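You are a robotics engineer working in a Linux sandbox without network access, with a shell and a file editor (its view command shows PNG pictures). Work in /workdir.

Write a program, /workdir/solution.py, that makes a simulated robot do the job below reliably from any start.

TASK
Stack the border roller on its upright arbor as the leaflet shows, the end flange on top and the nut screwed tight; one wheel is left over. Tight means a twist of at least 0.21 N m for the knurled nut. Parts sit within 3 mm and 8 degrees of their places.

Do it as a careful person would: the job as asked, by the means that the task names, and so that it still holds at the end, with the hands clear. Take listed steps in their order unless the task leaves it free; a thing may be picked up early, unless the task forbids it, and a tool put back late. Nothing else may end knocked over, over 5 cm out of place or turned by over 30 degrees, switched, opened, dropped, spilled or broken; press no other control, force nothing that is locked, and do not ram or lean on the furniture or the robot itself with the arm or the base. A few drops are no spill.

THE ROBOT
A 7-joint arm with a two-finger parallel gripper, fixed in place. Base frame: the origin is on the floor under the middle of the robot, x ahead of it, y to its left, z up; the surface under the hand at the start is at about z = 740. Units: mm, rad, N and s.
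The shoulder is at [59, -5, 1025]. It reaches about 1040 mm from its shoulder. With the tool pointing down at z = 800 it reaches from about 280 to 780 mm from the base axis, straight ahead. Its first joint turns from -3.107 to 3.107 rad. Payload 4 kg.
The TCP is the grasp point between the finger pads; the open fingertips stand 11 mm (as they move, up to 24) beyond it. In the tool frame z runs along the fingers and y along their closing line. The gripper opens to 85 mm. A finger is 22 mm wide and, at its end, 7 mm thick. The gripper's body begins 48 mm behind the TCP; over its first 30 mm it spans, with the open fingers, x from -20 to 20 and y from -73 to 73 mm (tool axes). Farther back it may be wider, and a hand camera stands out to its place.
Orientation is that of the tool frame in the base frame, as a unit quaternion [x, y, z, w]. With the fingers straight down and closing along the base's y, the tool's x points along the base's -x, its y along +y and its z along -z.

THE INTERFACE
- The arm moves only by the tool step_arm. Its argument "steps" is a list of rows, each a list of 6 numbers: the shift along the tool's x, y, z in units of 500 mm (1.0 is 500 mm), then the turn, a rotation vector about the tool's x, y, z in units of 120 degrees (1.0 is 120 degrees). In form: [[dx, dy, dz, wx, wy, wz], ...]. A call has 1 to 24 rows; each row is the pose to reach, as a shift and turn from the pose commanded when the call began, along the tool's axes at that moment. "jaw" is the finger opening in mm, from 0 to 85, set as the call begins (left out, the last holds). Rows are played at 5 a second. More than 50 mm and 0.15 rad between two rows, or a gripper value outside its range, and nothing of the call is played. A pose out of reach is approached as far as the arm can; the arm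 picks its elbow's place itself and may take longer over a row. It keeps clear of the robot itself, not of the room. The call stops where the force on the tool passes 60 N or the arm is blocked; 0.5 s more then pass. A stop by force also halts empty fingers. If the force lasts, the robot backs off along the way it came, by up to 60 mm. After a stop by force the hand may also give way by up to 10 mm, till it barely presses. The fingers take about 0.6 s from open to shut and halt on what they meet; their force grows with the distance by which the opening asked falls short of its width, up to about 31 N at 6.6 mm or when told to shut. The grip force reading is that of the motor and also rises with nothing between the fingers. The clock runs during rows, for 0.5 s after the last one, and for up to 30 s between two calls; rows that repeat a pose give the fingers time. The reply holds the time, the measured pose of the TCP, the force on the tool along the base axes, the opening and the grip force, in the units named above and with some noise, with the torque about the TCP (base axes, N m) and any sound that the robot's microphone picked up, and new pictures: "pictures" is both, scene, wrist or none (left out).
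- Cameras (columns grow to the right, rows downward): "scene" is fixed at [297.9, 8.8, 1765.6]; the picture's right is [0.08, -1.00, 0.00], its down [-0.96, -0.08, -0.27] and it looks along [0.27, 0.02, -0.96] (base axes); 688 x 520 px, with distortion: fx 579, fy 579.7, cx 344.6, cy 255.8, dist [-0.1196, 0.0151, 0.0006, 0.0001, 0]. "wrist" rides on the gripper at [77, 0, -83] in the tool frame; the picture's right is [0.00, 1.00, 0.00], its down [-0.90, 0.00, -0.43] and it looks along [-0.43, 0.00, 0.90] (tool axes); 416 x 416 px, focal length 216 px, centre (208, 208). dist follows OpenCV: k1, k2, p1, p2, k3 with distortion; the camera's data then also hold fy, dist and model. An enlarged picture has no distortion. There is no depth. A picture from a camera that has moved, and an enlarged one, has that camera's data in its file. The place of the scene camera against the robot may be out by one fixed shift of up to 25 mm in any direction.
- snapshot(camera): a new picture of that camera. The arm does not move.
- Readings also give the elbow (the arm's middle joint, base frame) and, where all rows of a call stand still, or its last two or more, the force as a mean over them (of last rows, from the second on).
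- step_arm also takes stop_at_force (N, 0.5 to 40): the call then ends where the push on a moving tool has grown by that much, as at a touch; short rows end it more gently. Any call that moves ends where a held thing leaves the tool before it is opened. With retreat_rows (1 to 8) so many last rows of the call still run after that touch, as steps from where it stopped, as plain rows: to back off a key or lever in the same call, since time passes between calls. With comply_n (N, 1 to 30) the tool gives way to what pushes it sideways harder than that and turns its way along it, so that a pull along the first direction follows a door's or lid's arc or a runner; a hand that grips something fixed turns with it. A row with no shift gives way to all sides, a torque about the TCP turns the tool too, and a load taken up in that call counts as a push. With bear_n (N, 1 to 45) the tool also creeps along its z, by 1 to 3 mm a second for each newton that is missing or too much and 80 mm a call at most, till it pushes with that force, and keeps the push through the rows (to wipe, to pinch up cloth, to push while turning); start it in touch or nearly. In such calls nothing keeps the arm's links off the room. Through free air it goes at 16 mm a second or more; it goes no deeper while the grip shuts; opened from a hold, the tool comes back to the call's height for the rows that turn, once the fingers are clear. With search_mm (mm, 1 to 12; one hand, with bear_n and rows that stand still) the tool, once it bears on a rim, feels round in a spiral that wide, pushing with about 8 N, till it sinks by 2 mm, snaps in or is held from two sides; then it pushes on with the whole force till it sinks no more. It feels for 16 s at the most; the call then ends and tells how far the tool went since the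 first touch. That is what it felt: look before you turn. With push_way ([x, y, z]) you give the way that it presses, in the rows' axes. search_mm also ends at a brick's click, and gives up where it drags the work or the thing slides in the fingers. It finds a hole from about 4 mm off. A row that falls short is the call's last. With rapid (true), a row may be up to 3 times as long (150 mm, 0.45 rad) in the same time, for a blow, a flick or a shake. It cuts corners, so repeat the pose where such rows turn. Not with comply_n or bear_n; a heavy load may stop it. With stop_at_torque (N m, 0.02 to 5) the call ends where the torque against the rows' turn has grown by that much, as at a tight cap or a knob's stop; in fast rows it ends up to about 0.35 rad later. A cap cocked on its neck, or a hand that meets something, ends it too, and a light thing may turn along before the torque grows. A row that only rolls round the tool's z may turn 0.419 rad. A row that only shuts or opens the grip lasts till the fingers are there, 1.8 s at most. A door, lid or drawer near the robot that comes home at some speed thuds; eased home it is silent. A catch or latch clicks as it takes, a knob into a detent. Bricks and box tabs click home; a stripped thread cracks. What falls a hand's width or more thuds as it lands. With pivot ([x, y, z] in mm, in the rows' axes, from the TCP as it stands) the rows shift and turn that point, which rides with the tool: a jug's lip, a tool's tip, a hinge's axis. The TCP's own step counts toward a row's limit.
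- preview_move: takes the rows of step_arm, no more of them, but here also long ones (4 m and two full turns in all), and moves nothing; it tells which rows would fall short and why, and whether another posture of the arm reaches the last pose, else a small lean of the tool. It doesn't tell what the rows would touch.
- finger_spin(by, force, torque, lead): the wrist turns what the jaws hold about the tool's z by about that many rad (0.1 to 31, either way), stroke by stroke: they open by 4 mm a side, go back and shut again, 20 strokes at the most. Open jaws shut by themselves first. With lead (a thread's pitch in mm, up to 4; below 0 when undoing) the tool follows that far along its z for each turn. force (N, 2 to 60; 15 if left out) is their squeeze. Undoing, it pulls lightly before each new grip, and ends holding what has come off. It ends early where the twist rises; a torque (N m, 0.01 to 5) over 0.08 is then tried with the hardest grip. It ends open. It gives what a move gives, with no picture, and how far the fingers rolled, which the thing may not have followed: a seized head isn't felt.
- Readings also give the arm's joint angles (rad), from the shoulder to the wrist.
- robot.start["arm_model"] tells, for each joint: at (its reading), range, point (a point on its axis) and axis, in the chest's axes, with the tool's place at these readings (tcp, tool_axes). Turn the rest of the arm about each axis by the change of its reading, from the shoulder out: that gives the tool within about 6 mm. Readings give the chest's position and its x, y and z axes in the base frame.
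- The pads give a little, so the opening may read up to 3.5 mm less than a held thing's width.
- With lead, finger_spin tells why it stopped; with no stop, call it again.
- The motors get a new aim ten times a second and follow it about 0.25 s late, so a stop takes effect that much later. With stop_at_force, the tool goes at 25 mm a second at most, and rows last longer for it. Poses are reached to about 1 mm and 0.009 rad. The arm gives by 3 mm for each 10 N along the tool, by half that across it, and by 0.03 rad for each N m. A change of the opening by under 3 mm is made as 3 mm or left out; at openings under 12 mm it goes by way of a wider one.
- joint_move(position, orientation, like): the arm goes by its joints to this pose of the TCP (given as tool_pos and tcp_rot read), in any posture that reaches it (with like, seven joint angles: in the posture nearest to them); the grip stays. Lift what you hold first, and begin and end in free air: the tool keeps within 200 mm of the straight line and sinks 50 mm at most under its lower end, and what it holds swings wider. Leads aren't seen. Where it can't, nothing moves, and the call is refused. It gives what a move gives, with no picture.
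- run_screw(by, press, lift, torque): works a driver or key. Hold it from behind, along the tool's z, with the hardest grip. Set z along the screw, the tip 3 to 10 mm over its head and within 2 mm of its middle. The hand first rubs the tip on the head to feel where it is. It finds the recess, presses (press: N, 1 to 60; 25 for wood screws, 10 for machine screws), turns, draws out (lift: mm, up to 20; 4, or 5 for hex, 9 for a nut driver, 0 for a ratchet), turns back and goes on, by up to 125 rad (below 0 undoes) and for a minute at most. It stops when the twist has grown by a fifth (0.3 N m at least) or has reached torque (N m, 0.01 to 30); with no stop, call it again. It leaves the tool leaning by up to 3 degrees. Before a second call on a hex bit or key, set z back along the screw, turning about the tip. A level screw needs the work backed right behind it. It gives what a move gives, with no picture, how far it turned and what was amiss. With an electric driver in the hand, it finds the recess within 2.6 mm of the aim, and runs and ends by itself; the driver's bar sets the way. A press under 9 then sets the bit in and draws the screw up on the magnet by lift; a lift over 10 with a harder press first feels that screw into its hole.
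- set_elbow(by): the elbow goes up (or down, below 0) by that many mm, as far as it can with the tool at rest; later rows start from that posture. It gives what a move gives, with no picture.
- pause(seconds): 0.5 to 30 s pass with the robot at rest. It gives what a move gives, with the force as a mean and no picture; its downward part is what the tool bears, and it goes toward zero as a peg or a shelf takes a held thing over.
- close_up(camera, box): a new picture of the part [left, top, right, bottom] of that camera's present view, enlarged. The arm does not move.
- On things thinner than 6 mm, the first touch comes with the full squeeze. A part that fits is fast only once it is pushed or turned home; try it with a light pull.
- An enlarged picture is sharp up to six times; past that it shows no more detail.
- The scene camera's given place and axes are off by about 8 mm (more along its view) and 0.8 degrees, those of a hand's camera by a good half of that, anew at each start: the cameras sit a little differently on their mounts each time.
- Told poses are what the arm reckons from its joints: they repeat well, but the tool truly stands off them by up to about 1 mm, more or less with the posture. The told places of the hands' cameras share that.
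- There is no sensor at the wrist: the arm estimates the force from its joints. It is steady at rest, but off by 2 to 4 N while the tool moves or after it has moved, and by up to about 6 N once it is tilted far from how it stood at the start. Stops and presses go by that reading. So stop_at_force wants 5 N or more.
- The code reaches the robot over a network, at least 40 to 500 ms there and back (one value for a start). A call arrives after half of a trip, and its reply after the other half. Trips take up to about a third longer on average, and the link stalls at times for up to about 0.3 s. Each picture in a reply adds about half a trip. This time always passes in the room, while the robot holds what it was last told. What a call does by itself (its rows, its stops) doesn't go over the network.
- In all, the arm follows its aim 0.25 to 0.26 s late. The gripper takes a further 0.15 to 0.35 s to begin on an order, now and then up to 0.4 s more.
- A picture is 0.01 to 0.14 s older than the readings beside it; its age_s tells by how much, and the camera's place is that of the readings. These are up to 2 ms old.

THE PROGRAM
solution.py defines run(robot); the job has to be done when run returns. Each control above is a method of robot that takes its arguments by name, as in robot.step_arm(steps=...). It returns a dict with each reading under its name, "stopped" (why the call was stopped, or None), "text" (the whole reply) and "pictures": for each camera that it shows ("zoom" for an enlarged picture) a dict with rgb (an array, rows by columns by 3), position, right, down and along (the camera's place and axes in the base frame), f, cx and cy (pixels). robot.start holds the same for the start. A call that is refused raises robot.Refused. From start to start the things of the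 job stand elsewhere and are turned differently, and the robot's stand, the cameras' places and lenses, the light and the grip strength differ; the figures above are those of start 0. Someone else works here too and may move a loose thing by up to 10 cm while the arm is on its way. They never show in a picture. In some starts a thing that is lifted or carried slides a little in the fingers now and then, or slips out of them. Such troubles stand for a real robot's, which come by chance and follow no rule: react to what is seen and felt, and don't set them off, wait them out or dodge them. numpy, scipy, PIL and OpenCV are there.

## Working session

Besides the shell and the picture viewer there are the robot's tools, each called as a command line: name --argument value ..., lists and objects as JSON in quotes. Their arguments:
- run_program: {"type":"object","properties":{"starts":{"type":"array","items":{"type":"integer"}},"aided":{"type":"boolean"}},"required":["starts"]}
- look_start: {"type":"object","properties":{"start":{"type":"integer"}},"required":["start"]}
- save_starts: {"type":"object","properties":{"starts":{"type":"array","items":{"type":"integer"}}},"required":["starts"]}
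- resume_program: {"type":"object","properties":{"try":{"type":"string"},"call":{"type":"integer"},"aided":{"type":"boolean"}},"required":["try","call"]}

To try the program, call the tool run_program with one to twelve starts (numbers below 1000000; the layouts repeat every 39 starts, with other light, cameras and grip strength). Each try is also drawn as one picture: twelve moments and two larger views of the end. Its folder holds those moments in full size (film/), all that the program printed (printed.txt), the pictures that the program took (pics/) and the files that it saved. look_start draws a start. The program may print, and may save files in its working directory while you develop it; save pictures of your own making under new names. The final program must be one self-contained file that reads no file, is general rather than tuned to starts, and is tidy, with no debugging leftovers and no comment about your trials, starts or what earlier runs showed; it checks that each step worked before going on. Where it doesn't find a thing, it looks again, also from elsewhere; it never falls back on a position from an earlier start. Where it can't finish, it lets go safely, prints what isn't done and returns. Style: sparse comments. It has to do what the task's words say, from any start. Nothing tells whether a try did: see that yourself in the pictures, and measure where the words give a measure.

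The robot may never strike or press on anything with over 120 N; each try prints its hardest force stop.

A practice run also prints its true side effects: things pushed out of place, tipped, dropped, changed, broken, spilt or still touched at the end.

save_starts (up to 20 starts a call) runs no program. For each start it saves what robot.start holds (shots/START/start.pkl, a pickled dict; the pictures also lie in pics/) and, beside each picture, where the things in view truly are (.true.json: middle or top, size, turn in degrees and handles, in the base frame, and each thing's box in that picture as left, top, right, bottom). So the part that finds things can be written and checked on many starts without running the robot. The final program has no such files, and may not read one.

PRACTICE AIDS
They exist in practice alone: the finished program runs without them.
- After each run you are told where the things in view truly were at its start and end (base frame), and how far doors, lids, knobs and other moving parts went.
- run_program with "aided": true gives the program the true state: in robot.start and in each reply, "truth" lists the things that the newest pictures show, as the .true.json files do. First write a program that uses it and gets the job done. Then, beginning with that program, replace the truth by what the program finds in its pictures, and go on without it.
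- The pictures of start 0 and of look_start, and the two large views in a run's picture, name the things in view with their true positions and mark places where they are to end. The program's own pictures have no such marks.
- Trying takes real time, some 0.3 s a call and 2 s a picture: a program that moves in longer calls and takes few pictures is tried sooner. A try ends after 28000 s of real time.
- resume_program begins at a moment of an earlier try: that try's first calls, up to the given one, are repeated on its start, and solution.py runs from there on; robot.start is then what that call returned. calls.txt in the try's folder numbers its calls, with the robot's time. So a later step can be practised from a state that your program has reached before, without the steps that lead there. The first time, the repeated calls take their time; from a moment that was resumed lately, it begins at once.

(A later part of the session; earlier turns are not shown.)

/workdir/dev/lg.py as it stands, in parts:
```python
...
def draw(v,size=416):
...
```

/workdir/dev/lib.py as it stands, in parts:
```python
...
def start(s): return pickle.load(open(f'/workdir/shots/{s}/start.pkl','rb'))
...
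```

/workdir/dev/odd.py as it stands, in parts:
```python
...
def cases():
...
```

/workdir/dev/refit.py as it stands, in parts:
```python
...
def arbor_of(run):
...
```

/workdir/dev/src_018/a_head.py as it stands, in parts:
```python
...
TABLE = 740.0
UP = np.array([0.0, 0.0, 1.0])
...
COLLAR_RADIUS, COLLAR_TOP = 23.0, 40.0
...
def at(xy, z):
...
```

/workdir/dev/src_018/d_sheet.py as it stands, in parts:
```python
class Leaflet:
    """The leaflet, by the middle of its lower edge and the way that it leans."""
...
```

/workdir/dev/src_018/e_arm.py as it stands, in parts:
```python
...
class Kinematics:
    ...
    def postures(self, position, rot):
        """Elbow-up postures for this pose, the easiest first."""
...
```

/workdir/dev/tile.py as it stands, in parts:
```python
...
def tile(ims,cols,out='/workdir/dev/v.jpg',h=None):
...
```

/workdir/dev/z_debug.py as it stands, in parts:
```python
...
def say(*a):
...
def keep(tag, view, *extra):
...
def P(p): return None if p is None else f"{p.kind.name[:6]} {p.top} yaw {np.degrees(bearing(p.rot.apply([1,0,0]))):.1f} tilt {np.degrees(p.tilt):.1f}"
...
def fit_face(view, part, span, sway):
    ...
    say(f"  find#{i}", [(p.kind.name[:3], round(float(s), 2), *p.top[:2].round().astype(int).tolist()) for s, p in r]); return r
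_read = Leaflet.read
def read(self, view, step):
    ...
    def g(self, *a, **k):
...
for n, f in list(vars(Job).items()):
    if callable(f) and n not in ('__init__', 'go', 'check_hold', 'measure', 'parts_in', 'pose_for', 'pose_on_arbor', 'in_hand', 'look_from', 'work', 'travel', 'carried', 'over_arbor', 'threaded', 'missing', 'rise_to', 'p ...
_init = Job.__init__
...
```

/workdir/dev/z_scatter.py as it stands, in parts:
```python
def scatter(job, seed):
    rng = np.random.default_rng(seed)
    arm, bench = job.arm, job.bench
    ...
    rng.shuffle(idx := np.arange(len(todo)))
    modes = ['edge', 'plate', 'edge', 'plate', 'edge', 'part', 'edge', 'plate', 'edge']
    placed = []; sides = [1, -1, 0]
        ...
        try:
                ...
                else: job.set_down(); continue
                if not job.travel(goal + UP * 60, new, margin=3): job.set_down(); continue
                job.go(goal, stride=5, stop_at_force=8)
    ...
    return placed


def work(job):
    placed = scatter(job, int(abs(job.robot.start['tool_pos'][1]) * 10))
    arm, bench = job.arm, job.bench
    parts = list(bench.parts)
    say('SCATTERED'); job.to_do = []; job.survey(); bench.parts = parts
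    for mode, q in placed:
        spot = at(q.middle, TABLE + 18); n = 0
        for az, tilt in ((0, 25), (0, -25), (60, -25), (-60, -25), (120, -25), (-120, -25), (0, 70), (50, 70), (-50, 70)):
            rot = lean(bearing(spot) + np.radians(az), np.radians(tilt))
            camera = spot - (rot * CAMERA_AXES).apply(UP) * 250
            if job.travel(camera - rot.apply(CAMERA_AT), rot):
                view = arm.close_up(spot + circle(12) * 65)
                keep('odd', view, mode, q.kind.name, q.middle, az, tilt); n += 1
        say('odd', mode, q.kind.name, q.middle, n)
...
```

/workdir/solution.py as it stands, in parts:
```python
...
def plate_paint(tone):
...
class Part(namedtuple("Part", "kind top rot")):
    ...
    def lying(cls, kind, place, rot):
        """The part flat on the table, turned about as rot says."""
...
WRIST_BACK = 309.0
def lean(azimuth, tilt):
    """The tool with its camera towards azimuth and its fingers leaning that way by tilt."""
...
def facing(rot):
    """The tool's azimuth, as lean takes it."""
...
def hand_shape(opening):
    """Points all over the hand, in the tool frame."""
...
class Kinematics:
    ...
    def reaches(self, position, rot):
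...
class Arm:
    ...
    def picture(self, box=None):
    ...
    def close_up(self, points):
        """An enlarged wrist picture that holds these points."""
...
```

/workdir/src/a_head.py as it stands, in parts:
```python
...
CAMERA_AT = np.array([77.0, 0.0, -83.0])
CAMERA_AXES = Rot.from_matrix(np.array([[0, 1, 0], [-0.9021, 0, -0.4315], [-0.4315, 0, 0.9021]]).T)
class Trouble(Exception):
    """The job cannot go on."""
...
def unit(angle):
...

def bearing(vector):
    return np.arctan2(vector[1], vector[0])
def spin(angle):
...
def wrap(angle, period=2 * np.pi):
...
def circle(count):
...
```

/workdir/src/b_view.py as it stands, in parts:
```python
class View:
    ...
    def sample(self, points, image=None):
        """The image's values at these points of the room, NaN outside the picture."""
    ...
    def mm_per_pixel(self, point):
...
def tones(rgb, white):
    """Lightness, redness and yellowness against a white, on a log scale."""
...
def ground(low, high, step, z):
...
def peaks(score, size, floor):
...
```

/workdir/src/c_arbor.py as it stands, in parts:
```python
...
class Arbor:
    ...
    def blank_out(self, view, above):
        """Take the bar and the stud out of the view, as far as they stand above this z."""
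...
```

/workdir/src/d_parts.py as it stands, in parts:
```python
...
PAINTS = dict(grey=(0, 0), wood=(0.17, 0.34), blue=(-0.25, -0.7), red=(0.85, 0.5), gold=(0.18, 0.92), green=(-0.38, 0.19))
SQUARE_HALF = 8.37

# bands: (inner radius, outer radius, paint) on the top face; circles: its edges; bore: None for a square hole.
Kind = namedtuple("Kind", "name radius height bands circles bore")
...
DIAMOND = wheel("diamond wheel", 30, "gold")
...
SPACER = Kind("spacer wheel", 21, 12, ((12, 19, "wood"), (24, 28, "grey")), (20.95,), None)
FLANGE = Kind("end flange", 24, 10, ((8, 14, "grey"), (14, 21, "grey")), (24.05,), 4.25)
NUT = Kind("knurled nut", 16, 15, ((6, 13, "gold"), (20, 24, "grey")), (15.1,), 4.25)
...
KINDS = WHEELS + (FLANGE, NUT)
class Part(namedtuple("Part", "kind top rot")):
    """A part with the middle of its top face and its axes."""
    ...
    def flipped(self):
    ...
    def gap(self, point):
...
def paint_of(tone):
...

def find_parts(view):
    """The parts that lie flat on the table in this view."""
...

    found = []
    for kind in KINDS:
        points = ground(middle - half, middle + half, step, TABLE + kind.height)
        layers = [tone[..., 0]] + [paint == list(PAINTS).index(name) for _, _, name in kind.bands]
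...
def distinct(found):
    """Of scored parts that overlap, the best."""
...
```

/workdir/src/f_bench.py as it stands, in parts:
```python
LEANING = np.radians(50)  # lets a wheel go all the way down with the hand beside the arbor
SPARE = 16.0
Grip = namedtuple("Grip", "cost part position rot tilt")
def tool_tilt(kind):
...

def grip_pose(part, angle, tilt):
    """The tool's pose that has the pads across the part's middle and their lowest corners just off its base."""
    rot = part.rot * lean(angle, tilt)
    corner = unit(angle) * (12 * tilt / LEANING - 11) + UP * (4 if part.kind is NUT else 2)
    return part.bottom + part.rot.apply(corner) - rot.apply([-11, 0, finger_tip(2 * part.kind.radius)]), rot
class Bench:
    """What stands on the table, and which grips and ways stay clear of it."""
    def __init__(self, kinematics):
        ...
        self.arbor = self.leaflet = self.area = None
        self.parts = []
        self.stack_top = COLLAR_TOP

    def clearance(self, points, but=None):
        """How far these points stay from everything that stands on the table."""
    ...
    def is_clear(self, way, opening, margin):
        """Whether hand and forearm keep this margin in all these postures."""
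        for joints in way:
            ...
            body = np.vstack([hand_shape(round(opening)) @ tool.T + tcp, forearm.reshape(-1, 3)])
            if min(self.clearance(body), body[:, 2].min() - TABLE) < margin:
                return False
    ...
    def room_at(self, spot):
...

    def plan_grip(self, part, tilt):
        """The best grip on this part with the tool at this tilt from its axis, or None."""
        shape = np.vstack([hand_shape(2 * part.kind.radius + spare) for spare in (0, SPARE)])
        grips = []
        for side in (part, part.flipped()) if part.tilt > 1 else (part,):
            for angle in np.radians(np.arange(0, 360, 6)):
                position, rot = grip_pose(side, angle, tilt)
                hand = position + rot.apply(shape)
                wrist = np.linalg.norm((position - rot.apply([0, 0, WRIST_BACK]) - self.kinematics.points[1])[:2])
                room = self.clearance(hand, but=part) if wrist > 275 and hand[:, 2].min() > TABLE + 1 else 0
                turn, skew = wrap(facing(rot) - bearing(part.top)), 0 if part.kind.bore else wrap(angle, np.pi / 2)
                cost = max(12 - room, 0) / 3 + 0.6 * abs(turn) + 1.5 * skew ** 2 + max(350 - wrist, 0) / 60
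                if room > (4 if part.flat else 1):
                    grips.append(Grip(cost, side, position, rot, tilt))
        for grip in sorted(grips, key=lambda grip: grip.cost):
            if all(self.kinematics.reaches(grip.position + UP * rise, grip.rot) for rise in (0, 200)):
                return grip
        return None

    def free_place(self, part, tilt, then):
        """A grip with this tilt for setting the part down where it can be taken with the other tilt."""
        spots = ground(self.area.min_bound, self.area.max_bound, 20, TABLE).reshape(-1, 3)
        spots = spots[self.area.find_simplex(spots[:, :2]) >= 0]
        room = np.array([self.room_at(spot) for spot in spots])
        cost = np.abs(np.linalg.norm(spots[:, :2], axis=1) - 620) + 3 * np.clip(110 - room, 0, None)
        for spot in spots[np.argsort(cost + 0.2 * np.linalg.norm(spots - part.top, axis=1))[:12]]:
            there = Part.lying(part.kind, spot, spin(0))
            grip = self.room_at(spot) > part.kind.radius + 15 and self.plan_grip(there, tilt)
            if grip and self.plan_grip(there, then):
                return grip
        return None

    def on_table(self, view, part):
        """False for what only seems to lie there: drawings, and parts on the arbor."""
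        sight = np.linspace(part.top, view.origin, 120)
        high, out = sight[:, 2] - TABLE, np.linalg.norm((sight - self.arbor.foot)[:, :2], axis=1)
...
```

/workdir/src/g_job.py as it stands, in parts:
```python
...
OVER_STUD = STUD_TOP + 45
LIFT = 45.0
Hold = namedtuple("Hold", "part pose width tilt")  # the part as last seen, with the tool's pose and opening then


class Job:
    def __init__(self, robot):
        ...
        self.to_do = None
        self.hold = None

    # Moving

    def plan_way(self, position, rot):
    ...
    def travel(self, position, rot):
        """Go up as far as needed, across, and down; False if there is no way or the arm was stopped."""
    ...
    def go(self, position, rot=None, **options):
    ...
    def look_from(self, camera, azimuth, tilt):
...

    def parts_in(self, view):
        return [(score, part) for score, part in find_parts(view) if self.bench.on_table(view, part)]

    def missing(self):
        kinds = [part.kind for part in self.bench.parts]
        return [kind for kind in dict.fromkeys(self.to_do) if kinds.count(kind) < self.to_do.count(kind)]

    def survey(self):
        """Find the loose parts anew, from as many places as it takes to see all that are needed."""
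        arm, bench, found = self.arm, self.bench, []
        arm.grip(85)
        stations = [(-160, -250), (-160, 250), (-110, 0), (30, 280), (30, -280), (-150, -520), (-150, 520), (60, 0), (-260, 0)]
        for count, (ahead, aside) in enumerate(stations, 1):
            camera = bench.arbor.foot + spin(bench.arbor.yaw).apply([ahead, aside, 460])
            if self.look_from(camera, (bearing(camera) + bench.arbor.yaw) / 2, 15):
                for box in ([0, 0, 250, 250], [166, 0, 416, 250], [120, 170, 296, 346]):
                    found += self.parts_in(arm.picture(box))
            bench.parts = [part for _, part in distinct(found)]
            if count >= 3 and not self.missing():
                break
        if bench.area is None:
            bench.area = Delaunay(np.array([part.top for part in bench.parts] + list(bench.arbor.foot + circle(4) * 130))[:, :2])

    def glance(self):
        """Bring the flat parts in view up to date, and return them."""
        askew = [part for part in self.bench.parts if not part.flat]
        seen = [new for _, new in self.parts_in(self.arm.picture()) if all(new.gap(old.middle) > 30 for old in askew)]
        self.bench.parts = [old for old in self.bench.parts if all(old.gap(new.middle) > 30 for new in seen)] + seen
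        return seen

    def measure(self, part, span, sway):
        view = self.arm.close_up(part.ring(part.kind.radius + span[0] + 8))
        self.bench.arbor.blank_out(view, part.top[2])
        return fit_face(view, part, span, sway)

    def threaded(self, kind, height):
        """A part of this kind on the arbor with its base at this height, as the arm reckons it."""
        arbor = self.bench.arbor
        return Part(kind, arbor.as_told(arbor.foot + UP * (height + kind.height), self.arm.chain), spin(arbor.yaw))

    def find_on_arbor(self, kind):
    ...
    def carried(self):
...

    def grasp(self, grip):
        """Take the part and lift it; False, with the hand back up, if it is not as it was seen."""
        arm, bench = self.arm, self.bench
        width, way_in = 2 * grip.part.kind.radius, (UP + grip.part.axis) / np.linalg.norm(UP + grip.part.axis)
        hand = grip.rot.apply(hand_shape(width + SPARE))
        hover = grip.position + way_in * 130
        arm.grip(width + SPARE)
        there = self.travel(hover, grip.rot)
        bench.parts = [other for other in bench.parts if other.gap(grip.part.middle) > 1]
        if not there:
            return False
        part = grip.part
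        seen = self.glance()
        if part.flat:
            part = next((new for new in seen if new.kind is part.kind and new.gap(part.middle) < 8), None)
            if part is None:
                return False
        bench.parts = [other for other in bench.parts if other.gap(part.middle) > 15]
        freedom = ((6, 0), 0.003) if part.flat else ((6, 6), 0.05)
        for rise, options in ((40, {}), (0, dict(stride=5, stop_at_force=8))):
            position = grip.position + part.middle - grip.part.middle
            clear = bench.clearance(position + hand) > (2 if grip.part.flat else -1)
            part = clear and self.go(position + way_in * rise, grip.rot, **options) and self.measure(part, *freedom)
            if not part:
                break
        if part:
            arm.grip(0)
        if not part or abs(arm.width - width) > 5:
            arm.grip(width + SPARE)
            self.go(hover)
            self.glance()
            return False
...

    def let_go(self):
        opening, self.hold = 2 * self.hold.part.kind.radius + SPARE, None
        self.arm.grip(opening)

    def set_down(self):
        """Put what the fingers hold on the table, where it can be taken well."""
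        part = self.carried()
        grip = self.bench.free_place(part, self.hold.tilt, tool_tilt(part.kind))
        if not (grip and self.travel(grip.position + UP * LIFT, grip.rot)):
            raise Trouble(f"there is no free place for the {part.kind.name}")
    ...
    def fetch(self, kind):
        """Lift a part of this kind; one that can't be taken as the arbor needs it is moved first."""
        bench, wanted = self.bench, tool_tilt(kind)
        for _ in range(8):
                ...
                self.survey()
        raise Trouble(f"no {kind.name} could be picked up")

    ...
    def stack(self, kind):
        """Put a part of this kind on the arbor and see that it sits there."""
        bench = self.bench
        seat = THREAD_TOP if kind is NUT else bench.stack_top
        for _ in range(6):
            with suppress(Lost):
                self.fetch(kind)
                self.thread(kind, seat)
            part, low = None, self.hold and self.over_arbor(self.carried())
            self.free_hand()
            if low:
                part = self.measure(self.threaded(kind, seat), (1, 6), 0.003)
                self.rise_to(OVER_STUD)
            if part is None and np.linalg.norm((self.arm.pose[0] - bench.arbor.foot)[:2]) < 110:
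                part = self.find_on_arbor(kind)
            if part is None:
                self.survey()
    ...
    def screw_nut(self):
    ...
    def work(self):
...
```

View /workdir/dev/v.jpg

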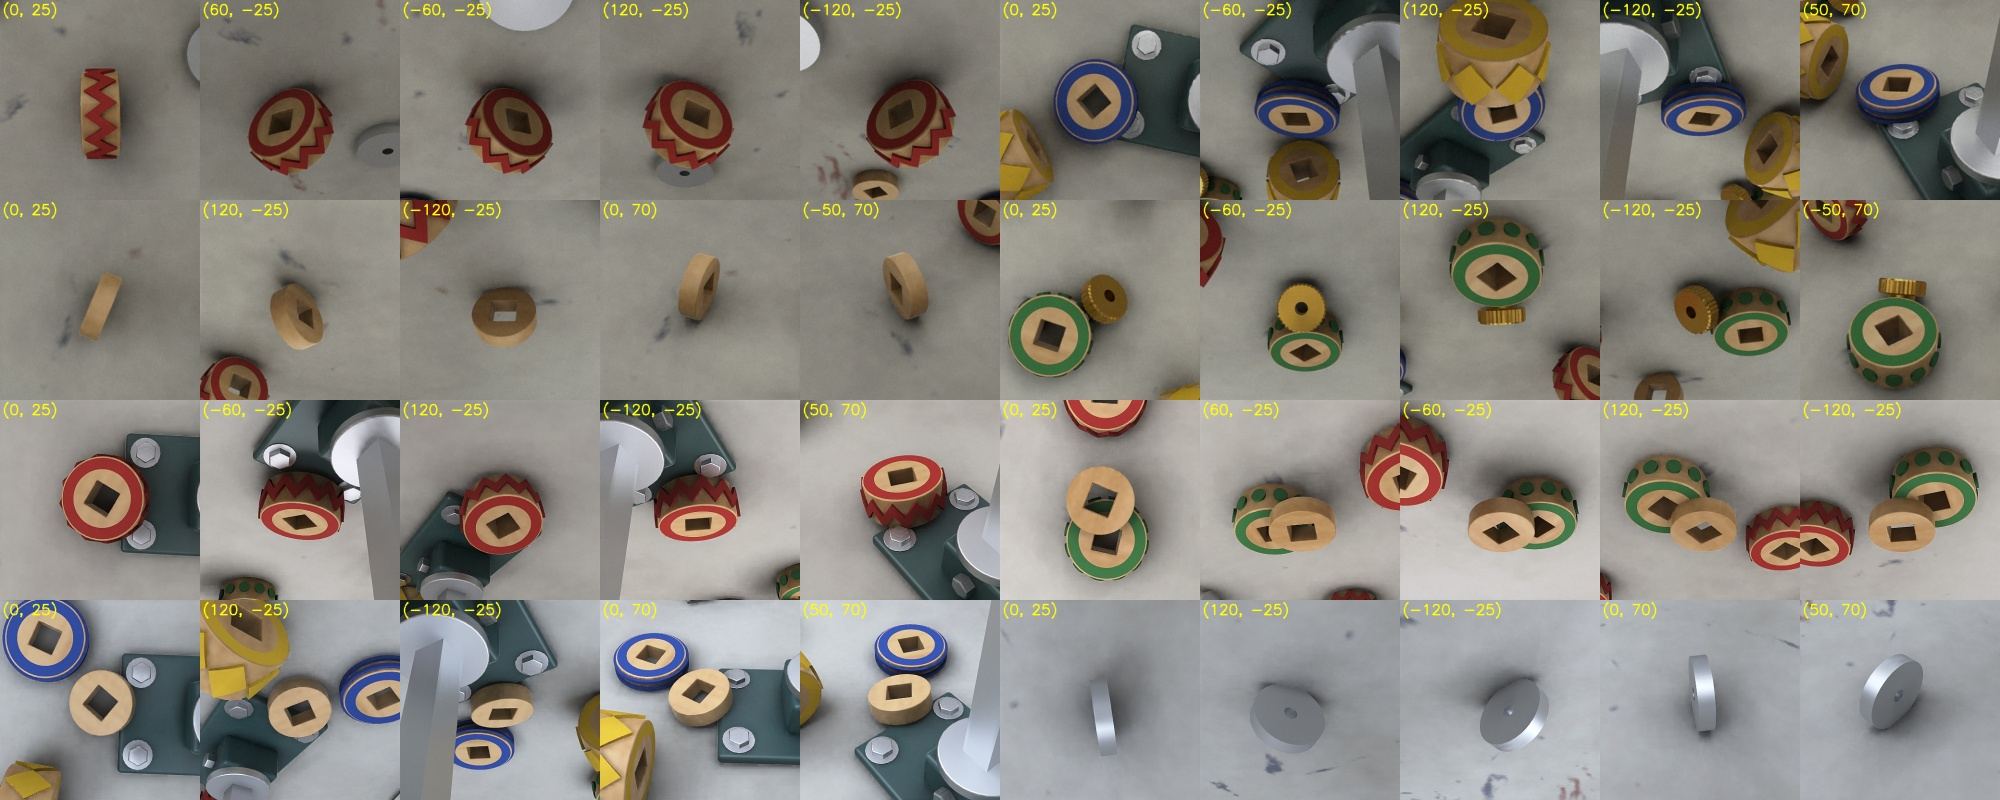

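```bash
cd /workdir && cat > src/d_poses.py <<'EOF'


def unit_length(vectors):
    return vectors / np.linalg.norm(vectors, axis=-1, keepdims=True)


def pose_scores(sights, kind, middles, axes, step):
    """For many poses at once: how well the face that is turned to each camera shows its edges and paints."""
    first = unit_length(np.cross(axes, [0.6, 0.8, 0.01]))
    ring = circle(12)[:, :2] @ np.stack([first, np.cross(axes, first)], 1)
    bands = [((inner + outer) / 2, paint) for inner, outer, paint in kind.bands if outer < kind.radius]
    total, weights = 0, 0.5
    for view, tone, paints in sights:
        slant = np.sum(unit_length(view.origin - middles) * axes, 1)
        tops = (middles + np.sign(slant)[:, None] * axes * kind.height / 2)[:, None]

        def edge(inner, outer):
            change = np.linalg.norm(view.sample(tops + ring * inner, tone) - view.sample(tops + ring * outer, tone), axis=-1)
            return np.tanh(np.nan_to_num(change) / 0.25).mean(1)

        hole = kind.bore or SQUARE_HALF + 1
        edges = np.mean([edge(radius - step, radius + step) for radius in kind.circles] + [edge(hole - 3, hole + 3)], 0)
        painted = np.prod([np.nan_to_num(view.sample(tops + ring * radius, paints[paint])).mean(1) for radius, paint in bands], 0)
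        even = 1 - edge(kind.bands[0][0] + 1, kind.bands[0][1] - 1)
        weight = np.clip(3 * np.abs(slant) - 0.6, 0, 1)
        total, weights = total + weight * edges * even * (0.2 + painted), weights + weight
    return total / weights


def find_pose(views, kind, spot):
    """A part of this kind near the spot, lying any way up, or None."""
    sights = []
    for view in views:
        tone = cv2.GaussianBlur(tones(view.rgb, view.white), (0, 0), 0.5 / view.mm_per_pixel(spot))
        paint = paint_of(tone)
        sights.append((view, tone, {name: np.float32(paint == index) for index, name in enumerate(PAINTS)}))
    random = np.random.default_rng(0)
    middles = at(spot, TABLE) + random.uniform((-30, -30, 0), (30, 30, 34), (60000, 3))
    axes = unit_length(random.normal(size=(60000, 3)))
    middles[:, 2] *= 1
    sag = kind.radius * np.hypot(axes[:, 0], axes[:, 1]) + kind.height / 2 * np.abs(axes[:, 2])
    middles[:, 2] = TABLE + sag + 32 * random.uniform(size=60000) ** 4
    best = np.argsort(-pose_scores(sights, kind, middles, axes, 2.5))[:60]
    middles, axes = middles[best], axes[best]
    for size in (3, 2.5, 2, 1.5, 1, 0.7, 0.5):
        jolts = random.normal(size=(2, len(middles), 60, 3)) * size * (np.arange(60) > 0)[:, None]
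        middles, axes = middles[:, None] + jolts[0], unit_length(axes[:, None] + jolts[1] / kind.radius)
        scores = pose_scores(sights, kind, middles.reshape(-1, 3), axes.reshape(-1, 3), max(size * 0.8, 1)).reshape(-1, 60)
        best = np.arange(len(scores)), scores.argmax(1)
        middles, axes = middles[best], axes[best]
    best = scores.max(1).argmax()
    middle, axis = middles[best], axes[best]
    view = max(views, key=lambda view: abs(unit_length(view.origin - middle) @ axis))
    axis = axis * np.sign((view.origin - middle) @ axis)
    guess = Part(kind, middle + axis * kind.height / 2, Rot.align_vectors(axis, UP)[0])
    find_pose.debug = scores.max(), guess, view
    part = fit_face(view, guess, (1, 1), 0.01)
    return part if part is None or part.axis[2] > 0 else part.flipped()
EOF
cat > dev/t3.py <<'EOF'
from odd import *
import time
C=cases(); rng=np.random.default_rng(int(sys.argv[1]) if len(sys.argv)>1 else 0); ims=[]
TRUE={1:[(583,127,752),(686,267,768),(539,171,768),(638,357,761),(517,-205,768),(589,-28,752),(591,254,753)],5:[(664,-254,761),(602,-133,760),(583,186,768),(595,27,757)],6:[(649,-172,768),(754,236,768),(706,26,751),(640,69,768),(721,-125,757),(640,-414,762)]}
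for c in C:
    T=np.array(TRUE[c['s']],float); true=T[np.linalg.norm((T-c['mid'])[:,:2],axis=1).argmin()]
    if np.linalg.norm((true-c['mid'])[:2])>25: true=c['mid']
    spot=at(true+rng.uniform(-18,18,3),TABLE+20); views=c['views'][:5]
    for v in views: c['arbor'].blank_out(v,TABLE+COLLAR_TOP)
    t=time.time(); p=find_pose(views,c['kind'],spot); sc,g,v=find_pose.debug
    print(c['s'],c['mode'],c['kind'].name[:6],f'{sc:.2f}','OK ' if p else 'FAIL',(p or g).middle-true,f'tilt {np.degrees((p or g).tilt):.0f}',np.array(v.debug[:3]),f'{time.time()-t:.1f}s')
    ims.append(draw(v))
tile(ims,6,h=330,out='v.jpg')
EOF
cd dev && python t3.py
```

```text
1 edge zigzag 0.93 OK  [ 0.56 -0.81  0.76] tilt 90 [1. 1. 1.] 3.6s
1 plate stripe 0.85 OK  [0.58 0.3  0.09] tilt 13 [1. 1. 1.] 3.4s
1 edge spacer 0.61 OK  [1.5  2.53 0.02] tilt 90 [1. 1. 1.] 2.6s
1 plate stripe 0.95 OK  [ 0.6  -0.51 -0.28] tilt 12 [1. 1. 1.] 3.6s
1 edge diamon 0.85 OK  [ 0.42 -0.1   0.34] tilt 90 [1.   0.96 1.  ] 3.8s
1 part knurle 0.91 OK  [-0.78  2.22 -0.35] tilt 47 [1.   0.75 1.  ] 2.5s
1 edge zigzag 0.90 OK  [ 2.1  -0.27  1.34] tilt 90 [1. 1. 1.] 3.7s
5 plate zigzag 0.98 OK  [-0.63 -1.06 -0.96] tilt 13 [1. 1. 1.] 3.5s
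5 plate diamon 0.91 OK  [-1.19 -0.76 -0.67] tilt 11 [1.   0.99 1.  ] 3.6s
5 edge end fl 0.61 OK  [-1.31  4.59 -2.14] tilt 89 [1.   0.81 1.  ] 2.9s
5 part spacer 0.90 OK  [-0.81 -0.65 -0.78] tilt 0 [1. 1. 1.] 2.5s
5 edge spacer 0.68 OK  [-1.2  -1.62 -0.29] tilt 89 [1.   0.96 1.  ] 2.8s
6 edge zigzag 0.67 OK  [-1.58  2.25  0.71] tilt 90 [1. 1. 1.] 3.8s
6 plate spacer 0.80 OK  [0.17 1.45 1.37] tilt 17 [1. 1. 1.] 2.8s
6 edge diamon 0.73 OK  [-1.73  0.79  1.53] tilt 90 [1. 1. 1.] 4.0s
6 plate zigzag 0.78 OK  [0.32 1.4  0.43] tilt 13 [1. 1. 1.] 4.0s
6 edge end fl 0.44 OK  [0.65 0.08 2.25] tilt 90 [1.   0.69 1.  ] 3.0s
6 edge stripe 0.58 OK  [0.58 2.42 0.96] tilt 90 [1. 1. 1.] 4.1s
```

```bash
cd /workdir && cat > dev/t4.py <<'EOF'
from odd import *
C=cases(); rng=np.random.default_rng(5)
for i,c in enumerate(C):
    for v in c['views']: c['arbor'].blank_out(v,TABLE+COLLAR_TOP)
    spot=at(c['mid']+rng.uniform(-22,22,3),TABLE+20); row=[]
    for kind,views in ((c['kind'],c['views'][:3]),(c['kind'],c['views'][-3:]),(SPACER if c['kind'] is not SPACER else NUT,c['views'][:4]),(FLANGE if c['kind'] is not FLANGE else SPACER,c['views'][:4]),(NUT if c['kind'] is not NUT else DIAMOND,c['views'][:4])):
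        p=find_pose(views,kind,spot); sc,g,v=find_pose.debug
        row.append(f"{kind.name[:3]} {sc:.2f} {'OK' if p else '--'} {g.gap(c['mid']):3.0f}")
    print(i,c['mode'][:4],' | '.join(row))
EOF
cd dev && python t4.py
```

```text
0 edge zig 0.85 OK   7 | zig 0.88 OK   7 | spa 0.37 --   9 | end 0.35 --  34 | knu 0.08 --   7
1 plat str 0.76 OK   3 | str 0.79 OK   3 | spa 0.41 --   2 | end 0.43 --  37 | knu 0.21 --  45
2 edge spa 0.60 OK   2 | spa 0.56 OK   2 | knu 0.07 --  12 | end 0.30 --  35 | knu 0.07 --  12
3 plat str 0.89 OK   4 | str 0.91 OK   5 | spa 0.37 --   4 | end 0.46 --  40 | knu 0.09 --   4
4 edge dia 0.77 OK   3 | dia 0.77 OK   3 | spa 0.42 OK   4 | end 0.23 --  43 | knu 0.37 --   2
5 part knu 0.86 OK   3 | knu 0.70 OK   5 | spa 0.32 OK  22 | end 0.24 --  19 | dia 0.13 --   9
6 edge zig 0.84 OK   1 | zig 0.83 OK   1 | spa 0.44 OK  13 | end 0.25 --  24 | knu 0.08 --  30
7 plat zig 0.92 OK   3 | zig 0.93 OK   3 | spa 0.46 --   4 | end 0.36 --  42 | knu 0.09 --  12
8 plat dia 0.83 OK   4 | dia 0.91 OK   3 | spa 0.48 OK   8 | end 0.47 --  48 | knu 0.38 --  22
9 edge end 0.55 OK   5 | end 0.64 OK   4 | spa 0.06 --  11 | spa 0.06 --  11 | knu 0.08 --   6
10 part spa 0.86 OK   1 | spa 0.85 OK   1 | knu 0.08 --  26 | end 0.27 --  43 | knu 0.08 --  26
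11 edge spa 0.63 OK   2 | spa 0.62 OK   3 | knu 0.07 --   4 | end 0.37 --  55 | knu 0.07 --   4
12 edge zig 0.76 OK   1 | zig 0.73 OK   2 | spa 0.44 OK  11 | end 0.28 --  27 | knu 0.08 --  35
13 plat spa 0.88 OK   2 | spa 0.82 OK   1 | knu 0.09 --  10 | end 0.45 --  26 | knu 0.09 --  10
14 edge dia 0.81 OK   1 | dia 0.63 OK   8 | spa 0.38 --   5 | end 0.28 --  42 | knu 0.42 --   6
15 plat zig 0.74 OK   5 | zig 0.75 OK   5 | spa 0.52 OK  12 | end 0.41 --  39 | knu 0.08 --   9
16 edge end 0.51 OK  11 | end 0.49 OK   8 | spa 0.06 --  13 | spa 0.06 --  13 | knu 0.07 --   6
17 edge str 0.73 OK   4 | str 0.70 OK  10 | spa 0.43 OK  21 | end 0.29 --  17 | knu 0.17 --  34
```

```bash
cd /workdir && python - <<'EOF'
p='src/d_poses.py'; s=open(p).read()
s=s.replace('''    middles = at(spot, TABLE) + random.uniform((-30, -30, 0), (30, 30, 34), (60000, 3))
    axes = unit_length(random.normal(size=(60000, 3)))
    middles[:, 2] *= 1
    sag = kind.radius * np.hypot(axes[:, 0], axes[:, 1]) + kind.height / 2 * np.abs(axes[:, 2])
    middles[:, 2] = TABLE + sag + 32 * random.uniform(size=60000) ** 4
''','''    count = 80000
    axes = unit_length(random.normal(size=(count, 3)))
    resting = kind.radius * np.hypot(axes[:, 0], axes[:, 1]) + kind.height / 2 * np.abs(axes[:, 2])
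    middles = at(spot[:2] + random.uniform(-34, 34, (count, 2)), TABLE + resting + 32 * random.uniform(size=count) ** 4)
''')
s=s.replace('''    part = fit_face(view, guess, (1, 1), 0.01)
''','''    part = fit_face(view, guess, (1, 1), 0.01) if scores.max() > 0.4 else None
''')
s+='''

def find_blots(view):
    """Places where something small stands out from the table, with their strengths."""
    points = ground_in(view, 20)
    tone = view.sample(points, tones(view.rgb, view.white))
    whole = mean_between(np.float32(np.isnan(tone[..., 0])), 0, 29) < 1e-3
    tone = np.nan_to_num(tone)
    around = np.stack([ndimage.median_filter(layer[::4, ::4], 15) for layer in np.moveaxis(tone, -1, 0)], -1)
    mark = np.tanh(np.linalg.norm(tone - cv2.resize(around, tone.shape[1::-1]), axis=-1) / 0.5)
    score = whole * mean_between(mark, 0, 18)
    return [(score[ij], points[ij]) for ij in peaks(score, 25, 0.12)]
'''
open(p,'w').write(s)
p='src/d_parts.py'; s=open(p).read()
a=s.index('def find_parts'); b=s.index('    found = []\n    for kind in KINDS')
s=s[:a]+'''def ground_in(view, height):
    """A grid of points at this height above the table that covers the view."""
    drop = view.origin[2] - TABLE
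    middle = view.origin - view.axes[:, 2] * drop / view.axes[2, 2]
    half = drop * min(1.3, 1.6 * max(view.rgb.shape) / 2 / view.focal[0])
    return ground(middle - half, middle + half, GRID, TABLE + height)


def mean_between(image, inner, outer):
    """At each point of such a grid, the mean over a ring around it."""
    radii = np.hypot(*np.meshgrid(*[np.arange(-15, 16) * GRID] * 2))
    band = ((radii >= inner) & (radii <= outer)).astype(np.float32)
    return cv2.filter2D(image, -1, band / band.sum())


def find_parts(view):
    """The parts that lie flat on the table in this view, with their scores."""
    tone = tones(view.rgb, view.white)
    paint = paint_of(tone)
'''+s[b:]
s=s.replace("points = ground(middle - half, middle + half, step, TABLE + kind.height)","points = ground_in(view, kind.height)")
s=s.replace("SQUARE_HALF = 8.37\n","SQUARE_HALF = 8.37\nGRID = 2.0\n")
open(p,'w').write(s)
EOF
cat > dev/t5.py <<'EOF'
from odd import *
import time
TRUE={1:[(583,127),(686,267),(539,171),(638,357),(517,-205),(589,-28),(591,254),(629,-153),(523,-295),(557,277)],5:[(664,-254),(602,-133),(583,186),(595,27),(469,58),(545,-302),(651,205),(584,-202),(560,175)],6:[(649,-172),(754,236),(706,26),(640,69),(721,-125),(640,-414),(485,177),(747,65),(649,-290),(593,195)]}
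for s in (1,5,6):
    run=f'020_start{s}'; L=log(run); a=arbor_of(run)
    first=[i for i,e in enumerate(L) if e[0]=='odd'][0]
    V=[view(e) for e in L[first-9:first] if e[0]=='find']
    l=[l for l in open(f'/workdir/runs/{run}/trace.txt') if 'leaflet#' in l][-1]; n=np.array(re.findall(r'-?\d+\.\d*',l),float)
    b=Bench(None); b.arbor=a; b.leaflet=Leaflet(n[1],n[2],np.radians(n[-1]))
    t=time.time(); B=[(sc,Part(SPACER,p,spin(0))) for v in V for sc,p in find_blots(v) if b.on_table(v,Part(SPACER,p,spin(0)))]; t=time.time()-t
    F=distinct([x for v in V for x in find_parts(v) if b.on_table(v,x[1])])
    print(s,len(V),f'{t:.1f}s flat:',[(p.kind.name[:3],*p.top[:2].round().astype(int).tolist()) for _,p in F])
    T=np.array(TRUE[s]); print('  ',[(round(float(sc),2),*p.top[:2].astype(int).tolist(),f'T{np.linalg.norm(T-p.top[:2],axis=1).argmin()}:{np.linalg.norm(T-p.top[:2],axis=1).min():.0f}' if np.linalg.norm(T-p.top[:2],axis=1).min()<35 else '') for sc,p in distinct(B)][:34])
EOF
cd dev && python t5.py
```

```text
1 9 0.6s flat: [('end', 524, -296), ('spa', 628, -155), ('dot', 558, 277), ('str', 592, -27), ('str', 586, 125), ('knu', 596, 254), ('spa', 646, 362)]
   [(0.96, 585, 250, 'T6:6'), (0.94, 532, 157, 'T2:15'), (0.94, 576, 70, ''), (0.94, 103, 50, ''), (0.93, 223, 69, ''), (0.93, 578, 29, ''), (0.93, 233, -321, ''), (0.92, 233, -127, ''), (0.91, 232, -472, ''), (0.9, 106, 3, ''), (0.9, 196, 181, ''), (0.89, 679, 260, 'T1:9'), (0.89, 507, -203, 'T4:9'), (0.87, 196, -90, ''), (0.87, 219, -27, ''), (0.87, 193, 26, ''), (0.87, 637, 354, 'T3:3'), (0.86, 230, 508, ''), (0.82, 592, 97, 'T0:31'), (0.82, 106, -140, ''), (0.81, 544, 274, 'T9:13'), (0.78, 576, -44, 'T5:21'), (0.78, 621, -143, 'T7:12'), (0.75, 241, 187, ''), (0.72, 233, 401, ''), (0.71, 236, 656, ''), (0.65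, 241, 235, ''), (0.59, 295, 245, ''), (0.54, 188, 650, ''), (0.48, 216, -572, ''), (0.41, 508, -290, 'T8:15'), (0.39, 111, 237, ''), (0.33, 624, -192, ''), (0.32, 191, 301, '')]
5 9 0.6s flat: [('zig', 650, 204), ('dia', 602, -134), ('zig', 596, 30), ('str', 584, -202), ('str', 544, -302), ('dot', 560, 173), ('spa', 588, 185), ('end', 540, -250)]
   [(0.98, 592, 1, 'T3:25'), (0.96, 594, -80, ''), (0.96, 228, -79, ''), (0.96, 196, 136, ''), (0.96, 232, -183, ''), (0.95, 189, 194, ''), (0.95, 95, -57, ''), (0.95, 194, -103, ''), (0.93, 217, 18, ''), (0.92, 228, -484, ''), (0.92, 228, -405, ''), (0.89, 592, -146, 'T1:16'), (0.89, 640, 183, 'T6:24'), (0.86, 583, 36, 'T3:15'), (0.86, 564, 159, 'T8:16'), (0.86, 219, 318, ''), (0.85, 230, -574, ''), (0.84, 266, 128, ''), (0.84, 231, 74, ''), (0.82, 96, 4, ''), (0.8, 536, -312, 'T5:13'), (0.79, 576, -188, 'T7:16'), (0.77, 164, -169, ''), (0.77, 227, 486, ''), (0.77, 658, -260, 'T0:8'), (0.76, 232, -235, ''), (0.59, 470, 41, 'T4:16'), (0.56, 293, 144, ''), (0.55, 96, -139, ''), (0.5, 233, 576, ''), (0.45, 764, 133, ''), (0.42, 176, -658, ''), (0.41, 224, -664, ''), (0.34, 234, -325, '')]
6 9 0.6s flat: [('dot', 658, 176), ('knu', 648, -290), ('spa', 483, 177), ('zig', 722, -124), ('str', 747, 64), ('spa', 704, 28)]
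   [(0.99, 208, 142, ''), (0.98, 204, -37, ''), (0.97, 201, 196, ''), (0.96, 645, 64, 'T3:8'), (0.95, 697, -79, ''), (0.95, 200, -107, ''), (0.95, 746, 230, 'T1:10'), (0.93, 333, 110, ''), (0.93, 677, -27, ''), (0.92, 242, 44, ''), (0.92, 331, -507, ''), (0.92, 332, -49, ''), (0.91, 648, -284, 'T8:6'), (0.9, 332, -411, ''), (0.9, 703, -109, 'T4:23'), (0.9, 332, -9, ''), (0.9, 330, -189, ''), (0.88, 329, -569, ''), (0.86, 227, 10, ''), (0.86, 695, 4, 'T2:24'), (0.85, 656, 158, ''), (0.84, 655, -177, 'T0:9'), (0.82, 242, -85, ''), (0.81, 332, -245, ''), (0.8, 736, 48, 'T7:20'), (0.76, 490, 164, 'T6:14'), (0.72, 329, 530, ''), (0.71, 327, 324, ''), (0.7, 321, 576, ''), (0.69, 335, 188, ''), (0.63, 228, -189, ''), (0.62, 332, 42, ''), (0.6, 638, -404, 'T5:10'), (0.56, 391, 142, '')]
```

```bash
cd /workdir && python - <<'EOF'
p='src/a_head.py'; s=open(p).read()
s=s.replace('''def bearing(vector):''','''def unit_length(vectors):
    return vectors / np.linalg.norm(vectors, axis=-1, keepdims=True)


def bearing(vector):'''); open(p,'w').write(s)
p='src/d_poses.py'; s=open(p).read()
s=s.replace('''def unit_length(vectors):
    return vectors / np.linalg.norm(vectors, axis=-1, keepdims=True)


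''','')
s=s.replace("    score = whole * mean_between(mark, 0, 18)\n    return [(score[ij], points[ij]) for ij in peaks(score, 25, 0.12)]","    score = whole * mean_between(mark * (1 - plate_paint(tone)), 0, 18)\n    return [(score[ij], points[ij]) for ij in peaks(score, 21, 0.15)]")
open(p,'w').write(s)

p='src/f_bench.py'; s=open(p).read()
s=s.replace('''def grip_pose(part, angle, tilt):
    """The tool's pose that has the pads across the part's middle and their lowest corners just off its base."""
    rot = part.rot * lean(angle, tilt)
    corner = unit(angle) * (12 * tilt / LEANING - 11) + UP * (4 if part.kind is NUT else 2)''','''def grip_pose(part, angle, tilt, raised=0.0):
    """The tool's pose that has the pads across the part's middle and their lowest corners just off its base."""
    rot = part.rot * lean(angle, tilt)
    corner = unit(angle) * (12 * tilt / LEANING - 11) + UP * (raised + (4 if part.kind is NUT else 2))''')
s=s.replace("        self.parts = []\n","        self.parts, self.failed_grips = [], []\n")
s=s.replace('''        """Whether hand and forearm keep this margin in all these postures."""''','''        """Whether hand and forearm keep this margin, and twice as much above the table, in all these postures."""''')
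s=s.replace("if min(self.clearance(body), body[:, 2].min() - TABLE) < margin:","if self.clearance(body) < margin or body[:, 2].min() < TABLE + 2 * margin:")
a=s.index('    def plan_grip'); b=s.index('    def free_place')
s=s[:a]+'''    def plan_grip(self, part, tilt):
        """The best grip on this part with the tool at this tilt from its axis, or None."""
        shape = np.vstack([hand_shape(2 * part.kind.radius + spare)[::2] for spare in (0, SPARE)])
        failed = [grip.rot for grip in self.failed_grips if part.gap(grip.part.middle) < 15]
        sides = (part, part.flipped()) if part.tilt > 1 else (part,)
        grips = []
        for side, angle, raised in product(sides, np.radians(np.arange(0, 360, 6)), (0, 0.4 * part.kind.height)):
            position, rot = grip_pose(side, angle, tilt, raised)
            hand = position + rot.apply(shape)
            wrist = np.linalg.norm((position - rot.apply([0, 0, WRIST_BACK]) - self.kinematics.points[1])[:2])
            room = self.clearance(hand, but=part) if wrist > 275 and hand[:, 2].min() > TABLE + 1 else 0
            if room > 1.5:
                turn, skew = wrap(facing(rot) - bearing(part.top)), 0 if part.kind.bore else wrap(angle, np.pi / 2)
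                cost = max(12 - room, 0) ** 2 / 25 + 0.6 * abs(turn) + 1.5 * skew ** 2 + max(350 - wrist, 0) / 60
                cost += 2 * (raised > 0) + 2.5 * (tilt != tool_tilt(part.kind))
                cost += sum(3 if (rot * other.inv()).magnitude() < 0.4 else 1 for other in failed)
                grips.append(Grip(cost, side, position, rot, tilt))
        for grip in sorted(grips, key=lambda grip: grip.cost):
            if all(self.kinematics.reaches(grip.position + UP * rise, grip.rot) for rise in (0, 200)):
                return grip
        return None

    def best_grip(self, kind):
        """The best grip on a part of this kind, or None; one that lies askew is taken first."""
        parts = [part for part in self.parts if part.kind is kind]
        parts = [part for part in parts if not part.flat] or parts
        grips = []
        for tilt in dict.fromkeys((tool_tilt(kind), 0.0, LEANING / 2, LEANING, np.pi / 2)):
            if all(grip.cost > 2.5 for grip in grips):
                grips += filter(None, (self.plan_grip(part, tilt) for part in parts))
        return min(grips, key=lambda grip: grip.cost, default=None)

'''+s[b:]
s=s.replace('''    def on_table(self, view, part):
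        """False for what only seems to lie there: drawings, and parts on the arbor."""
        sight = np.linspace(part.top, view.origin, 120)''','''    def missing(self, wanted):
        kinds = [part.kind for part in self.parts]
        return [kind for kind in dict.fromkeys(wanted) if kinds.count(kind) < wanted.count(kind)]

    def on_table(self, view, point):
        """False for what only seems to lie there: drawings, and parts on the arbor."""
        sight = np.linspace(point, view.origin, 120)''')
open(p,'w').write(s)

p='src/g_job.py'; s=open(p).read()
s=s.replace("        self.hold = None\n\n    # Moving","        self.hold = None\n        self.let_go_at = None\n\n    # Moving")
a=s.index('    def parts_in('); b=s.index('    def glance(')
s=s[:a]+'''    def parts_in(self, view):
        return [(score, part) for score, part in find_parts(view) if self.bench.on_table(view, part.top)]

    def survey(self):
        """Find the loose parts anew, from as many places as it takes to see all that are needed."""
        arm, bench = self.arm, self.bench
        known, views, found = bench.parts, [], []
        arm.grip(85)
        for count, (ahead, aside) in enumerate(STATIONS, 1):
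            camera = bench.arbor.foot + spin(bench.arbor.yaw).apply([ahead, aside, 460])
            if self.look_from(camera, (bearing(camera) + bench.arbor.yaw) / 2, 15):
                for box in ([0, 0, 250, 250], [166, 0, 416, 250], [120, 170, 296, 346]):
                    views.append(arm.picture(box))
                    found += self.parts_in(views[-1])
            bench.parts = [part for _, part in distinct(found)]
            if count >= 3 and not bench.missing(self.to_do):
                break
        if bench.area is None:
            bench.area = Delaunay(np.array([part.top for part in bench.parts] + list(bench.arbor.foot + circle(4) * 130))[:, :2])
        else:
            for index, part in enumerate(bench.parts):
                if not any(old.flat and old.kind is part.kind and old.gap(part.middle) < 8 for old in known):
                    bench.parts[index] = self.inspect([part.kind], part.middle, but=part) or part
        if bench.missing(self.to_do):
            self.search(views)
        askew = [part for part in bench.parts if not part.flat]
        bench.parts += [old for old in known if old.flat and any(old.gap(part.middle) < 50 for part in askew)
                        and all(old.kind is not part.kind or old.gap(part.middle) > 30 for part in bench.parts)]

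    def search(self, views):
        """Look for missing parts at the likeliest of the blots in these views."""
        bench = self.bench
        near = bench.arbor.foot if self.let_go_at is None else self.let_go_at

        def promise(blot):
            strength, spot = blot
            doubts = [bench.room_at(spot) < 0, bench.area.find_simplex(spot[:2], tol=0.2) < 0]
            return strength * 0.3 ** sum(doubts) / (150 + np.linalg.norm((spot - near)[:2]))

        blots = [blot for view in views for blot in find_blots(view) if bench.on_table(view, blot[1])]
        spots = [spot for _, spot in sorted(blots, key=promise, reverse=True)]
        for _ in range(6):
            if spots and bench.missing(self.to_do):
                spot = spots[0]
                bench.parts += filter(None, [self.inspect(bench.missing(self.to_do), spot)])
                spots = [other for other in spots if np.linalg.norm(other - spot) > 35]

    def inspect(self, kinds, spot, but=None):
        """Look at a spot from several sides for a part of one of these kinds, however it lies."""
        spot, views = at(spot, TABLE + 20), []
        for azimuth, tilt in np.radians(SIDES):
            rot = lean(bearing(spot) + azimuth, tilt)
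            camera = spot - 270 * (rot * CAMERA_AXES).apply(UP)
            if len(views) < 4 and self.travel(camera - rot.apply(CAMERA_AT), rot):
                views.append(self.arm.close_up(spot + circle(12) * 70))
        for kind in kinds if views else ():
            part = find_pose(views, kind, spot)
            if part and self.bench.clearance(part.middle[None], but) > 0:
                return Part.lying(kind, part.top, part.rot) if part.flat else part
        return None

'''+s[b:]
s=s.replace("LIFT = 45.0\n","""LIFT = 45.0
STATIONS = (-160, -250), (-160, 250), (-110, 0), (30, 280), (30, -280), (-150, -520), (-150, 520), (60, 0), (-260, 0)
SIDES = (0, 25), (60, -25), (-60, -25), (0, -25), (120, -25), (-120, -25), (0, 70), (50, 70), (-50, 70), (0, 50), (90, 0)
""")
a=s.index('    def grasp('); b=s.index('    def let_go(')
s=s[:a]+'''    def grasp(self, grip):
        """Take the part and lift it; False, with the hand back up, if it is not as it was seen."""
        arm, bench, part = self.arm, self.bench, grip.part
        width, across = 2 * part.kind.radius, grip.rot.apply([0, 1, 0])
        hand, way_in = grip.rot.apply(hand_shape(width + SPARE)), unit_length(UP - across * across[2])
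        arm.grip(width + SPARE)
        there = self.travel(grip.position + way_in * 130, grip.rot)
        bench.parts = [other for other in bench.parts if other.gap(part.middle) > 1]
        seen = self.glance() if there else []
        if part.flat or not there:
            part = next((new for new in seen if new.kind is part.kind and new.gap(part.middle) < 8), None)
        if part is None:
            return False
        bench.parts = [other for other in bench.parts if other.gap(part.middle) > 25]
        freedom = ((6, 0), 0.003) if part.flat else ((6, 6), 0.02)
        for rise, options in ((40, {}), (0, dict(stride=5, stop_at_force=8))):
            if part:
                position = grip.position + part.middle - grip.part.middle
                there = bench.clearance(position + hand) > -1 and self.go(position + way_in * rise, grip.rot, **options)
                part = there and self.measure(part, *freedom)
        if part:
            arm.grip(0)
        if not part or abs(arm.width - width) > 5:
            arm.grip(width + SPARE)
            self.go(grip.position + way_in * 130)
            return False
        self.hold = Hold(part, arm.pose, arm.width, grip.tilt)
        self.go(arm.aim[0] + UP * LIFT)
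        return True

'''+s[b:]
s=s.replace('''        opening, self.hold = 2 * self.hold.part.kind.radius + SPARE, None
        self.arm.grip(opening)''','''        part = self.carried()
        self.hold, self.let_go_at = None, part.middle
        self.arm.grip(2 * part.kind.radius + SPARE)''')
s=s.replace("self.bench.free_place(part, self.hold.tilt, tool_tilt(part.kind))","self.bench.free_place(part, min(self.hold.tilt, LEANING))")
a=s.index('        bench, wanted = self.bench, tool_tilt(kind)'); b=s.index('        raise Trouble(f"no {kind.name} could')
s=s[:a]+'''        bench = self.bench
        for _ in range(8):
            grip = bench.best_grip(kind)
            if grip is None:
                self.survey()
            elif not self.grasp(grip):
                bench.failed_grips.append(grip)
                if kind in bench.missing(self.to_do):
                    self.survey()
            elif grip.tilt == tool_tilt(kind):
                return
            else:
                self.set_down()
'''+s[b:]
open(p,'w').write(s)
p='src/f_bench.py'; s=open(p).read()
s=s.replace('''    def free_place(self, part, tilt, then):
        """A grip with this tilt for setting the part down where it can be taken with the other tilt."""''','''    def free_place(self, part, tilt):
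        """A grip with this tilt for setting the part down where it can be taken as the arbor needs it."""''')
s=s.replace("self.plan_grip(there, then)","self.plan_grip(there, tool_tilt(part.kind))")
open(p,'w').write(s)

p='dev/z_debug.py'; s=open(p).read()
s=s.replace("_read = Leaflet.read","""_fp = find_pose
def find_pose(views, kind, spot):
    r = _fp(views, kind, spot); sc, g, v = find_pose.debug
    idx = [keep('side', v, kind.name, spot) for v in views]
    say(f"  pose#{idx}", spot, f'{sc:.2f}', 'OK' if r else 'NONE', P(r or g), (r or g).middle); return r
_read = Leaflet.read""")
s=s.replace("'missing', ","")
open(p,'w').write(s)
p='dev/z_scatter.py'; s=open(p).read()
s=s.replace(", margin=3)",")")
s=s[:s.index('def work(job):')]+'''def work(job):
    seed = int(abs(job.robot.start['tool_pos'][1]) * 10)
    placed = scatter(job, seed)
    say('SCATTERED', [(m, q.kind.name[:3], *q.middle.round()) for m, q in placed])
    job.bench.parts = [p for p in job.bench.parts if all(p is not q for _, q in placed)]
    job.survey()
    while job.to_do[0] is not NUT:
        job.stack(job.to_do[0])
        job.bench.stack_top += job.to_do.pop(0).height
    job.stack(NUT)
    job.screw_nut()
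Job.work = work
'''
s=s.replace("modes = ['edge', 'plate', 'edge', 'plate', 'edge', 'part', 'edge', 'plate', 'edge']","modes = ['edge', 'plate', 'edge', 'part', 'edge', 'plate']")
s=s.replace("job.travel(goal + UP * 60, new)","job.travel(goal + UP * 40, new)")
open(p,'w').write(s)
EOF
./build.sh dev/z_debug.py dev/z_scatter.py; python - <<'EOF'
import ast,builtins
src=open('/workdir/solution.py').read(); t=ast.parse(src)
defined=set(dir(builtins))
for n in ast.walk(t):
    if isinstance(n,(ast.FunctionDef,ast.ClassDef)): defined.add(n.name)
    elif isinstance(n,ast.Name) and isinstance(n.ctx,ast.Store): defined.add(n.id)
    elif isinstance(n,ast.arg): defined.add(n.arg)
    elif isinstance(n,ast.alias): defined.add((n.asname or n.name).split('.')[0])
    elif isinstance(n,ast.ExceptHandler) and n.name: defined.add(n.name)
print({n.id for n in ast.walk(t) if isinstance(n,ast.Name)}-defined)
EOF
```

```text
1462 solution.py
{'EXTRA'}
```

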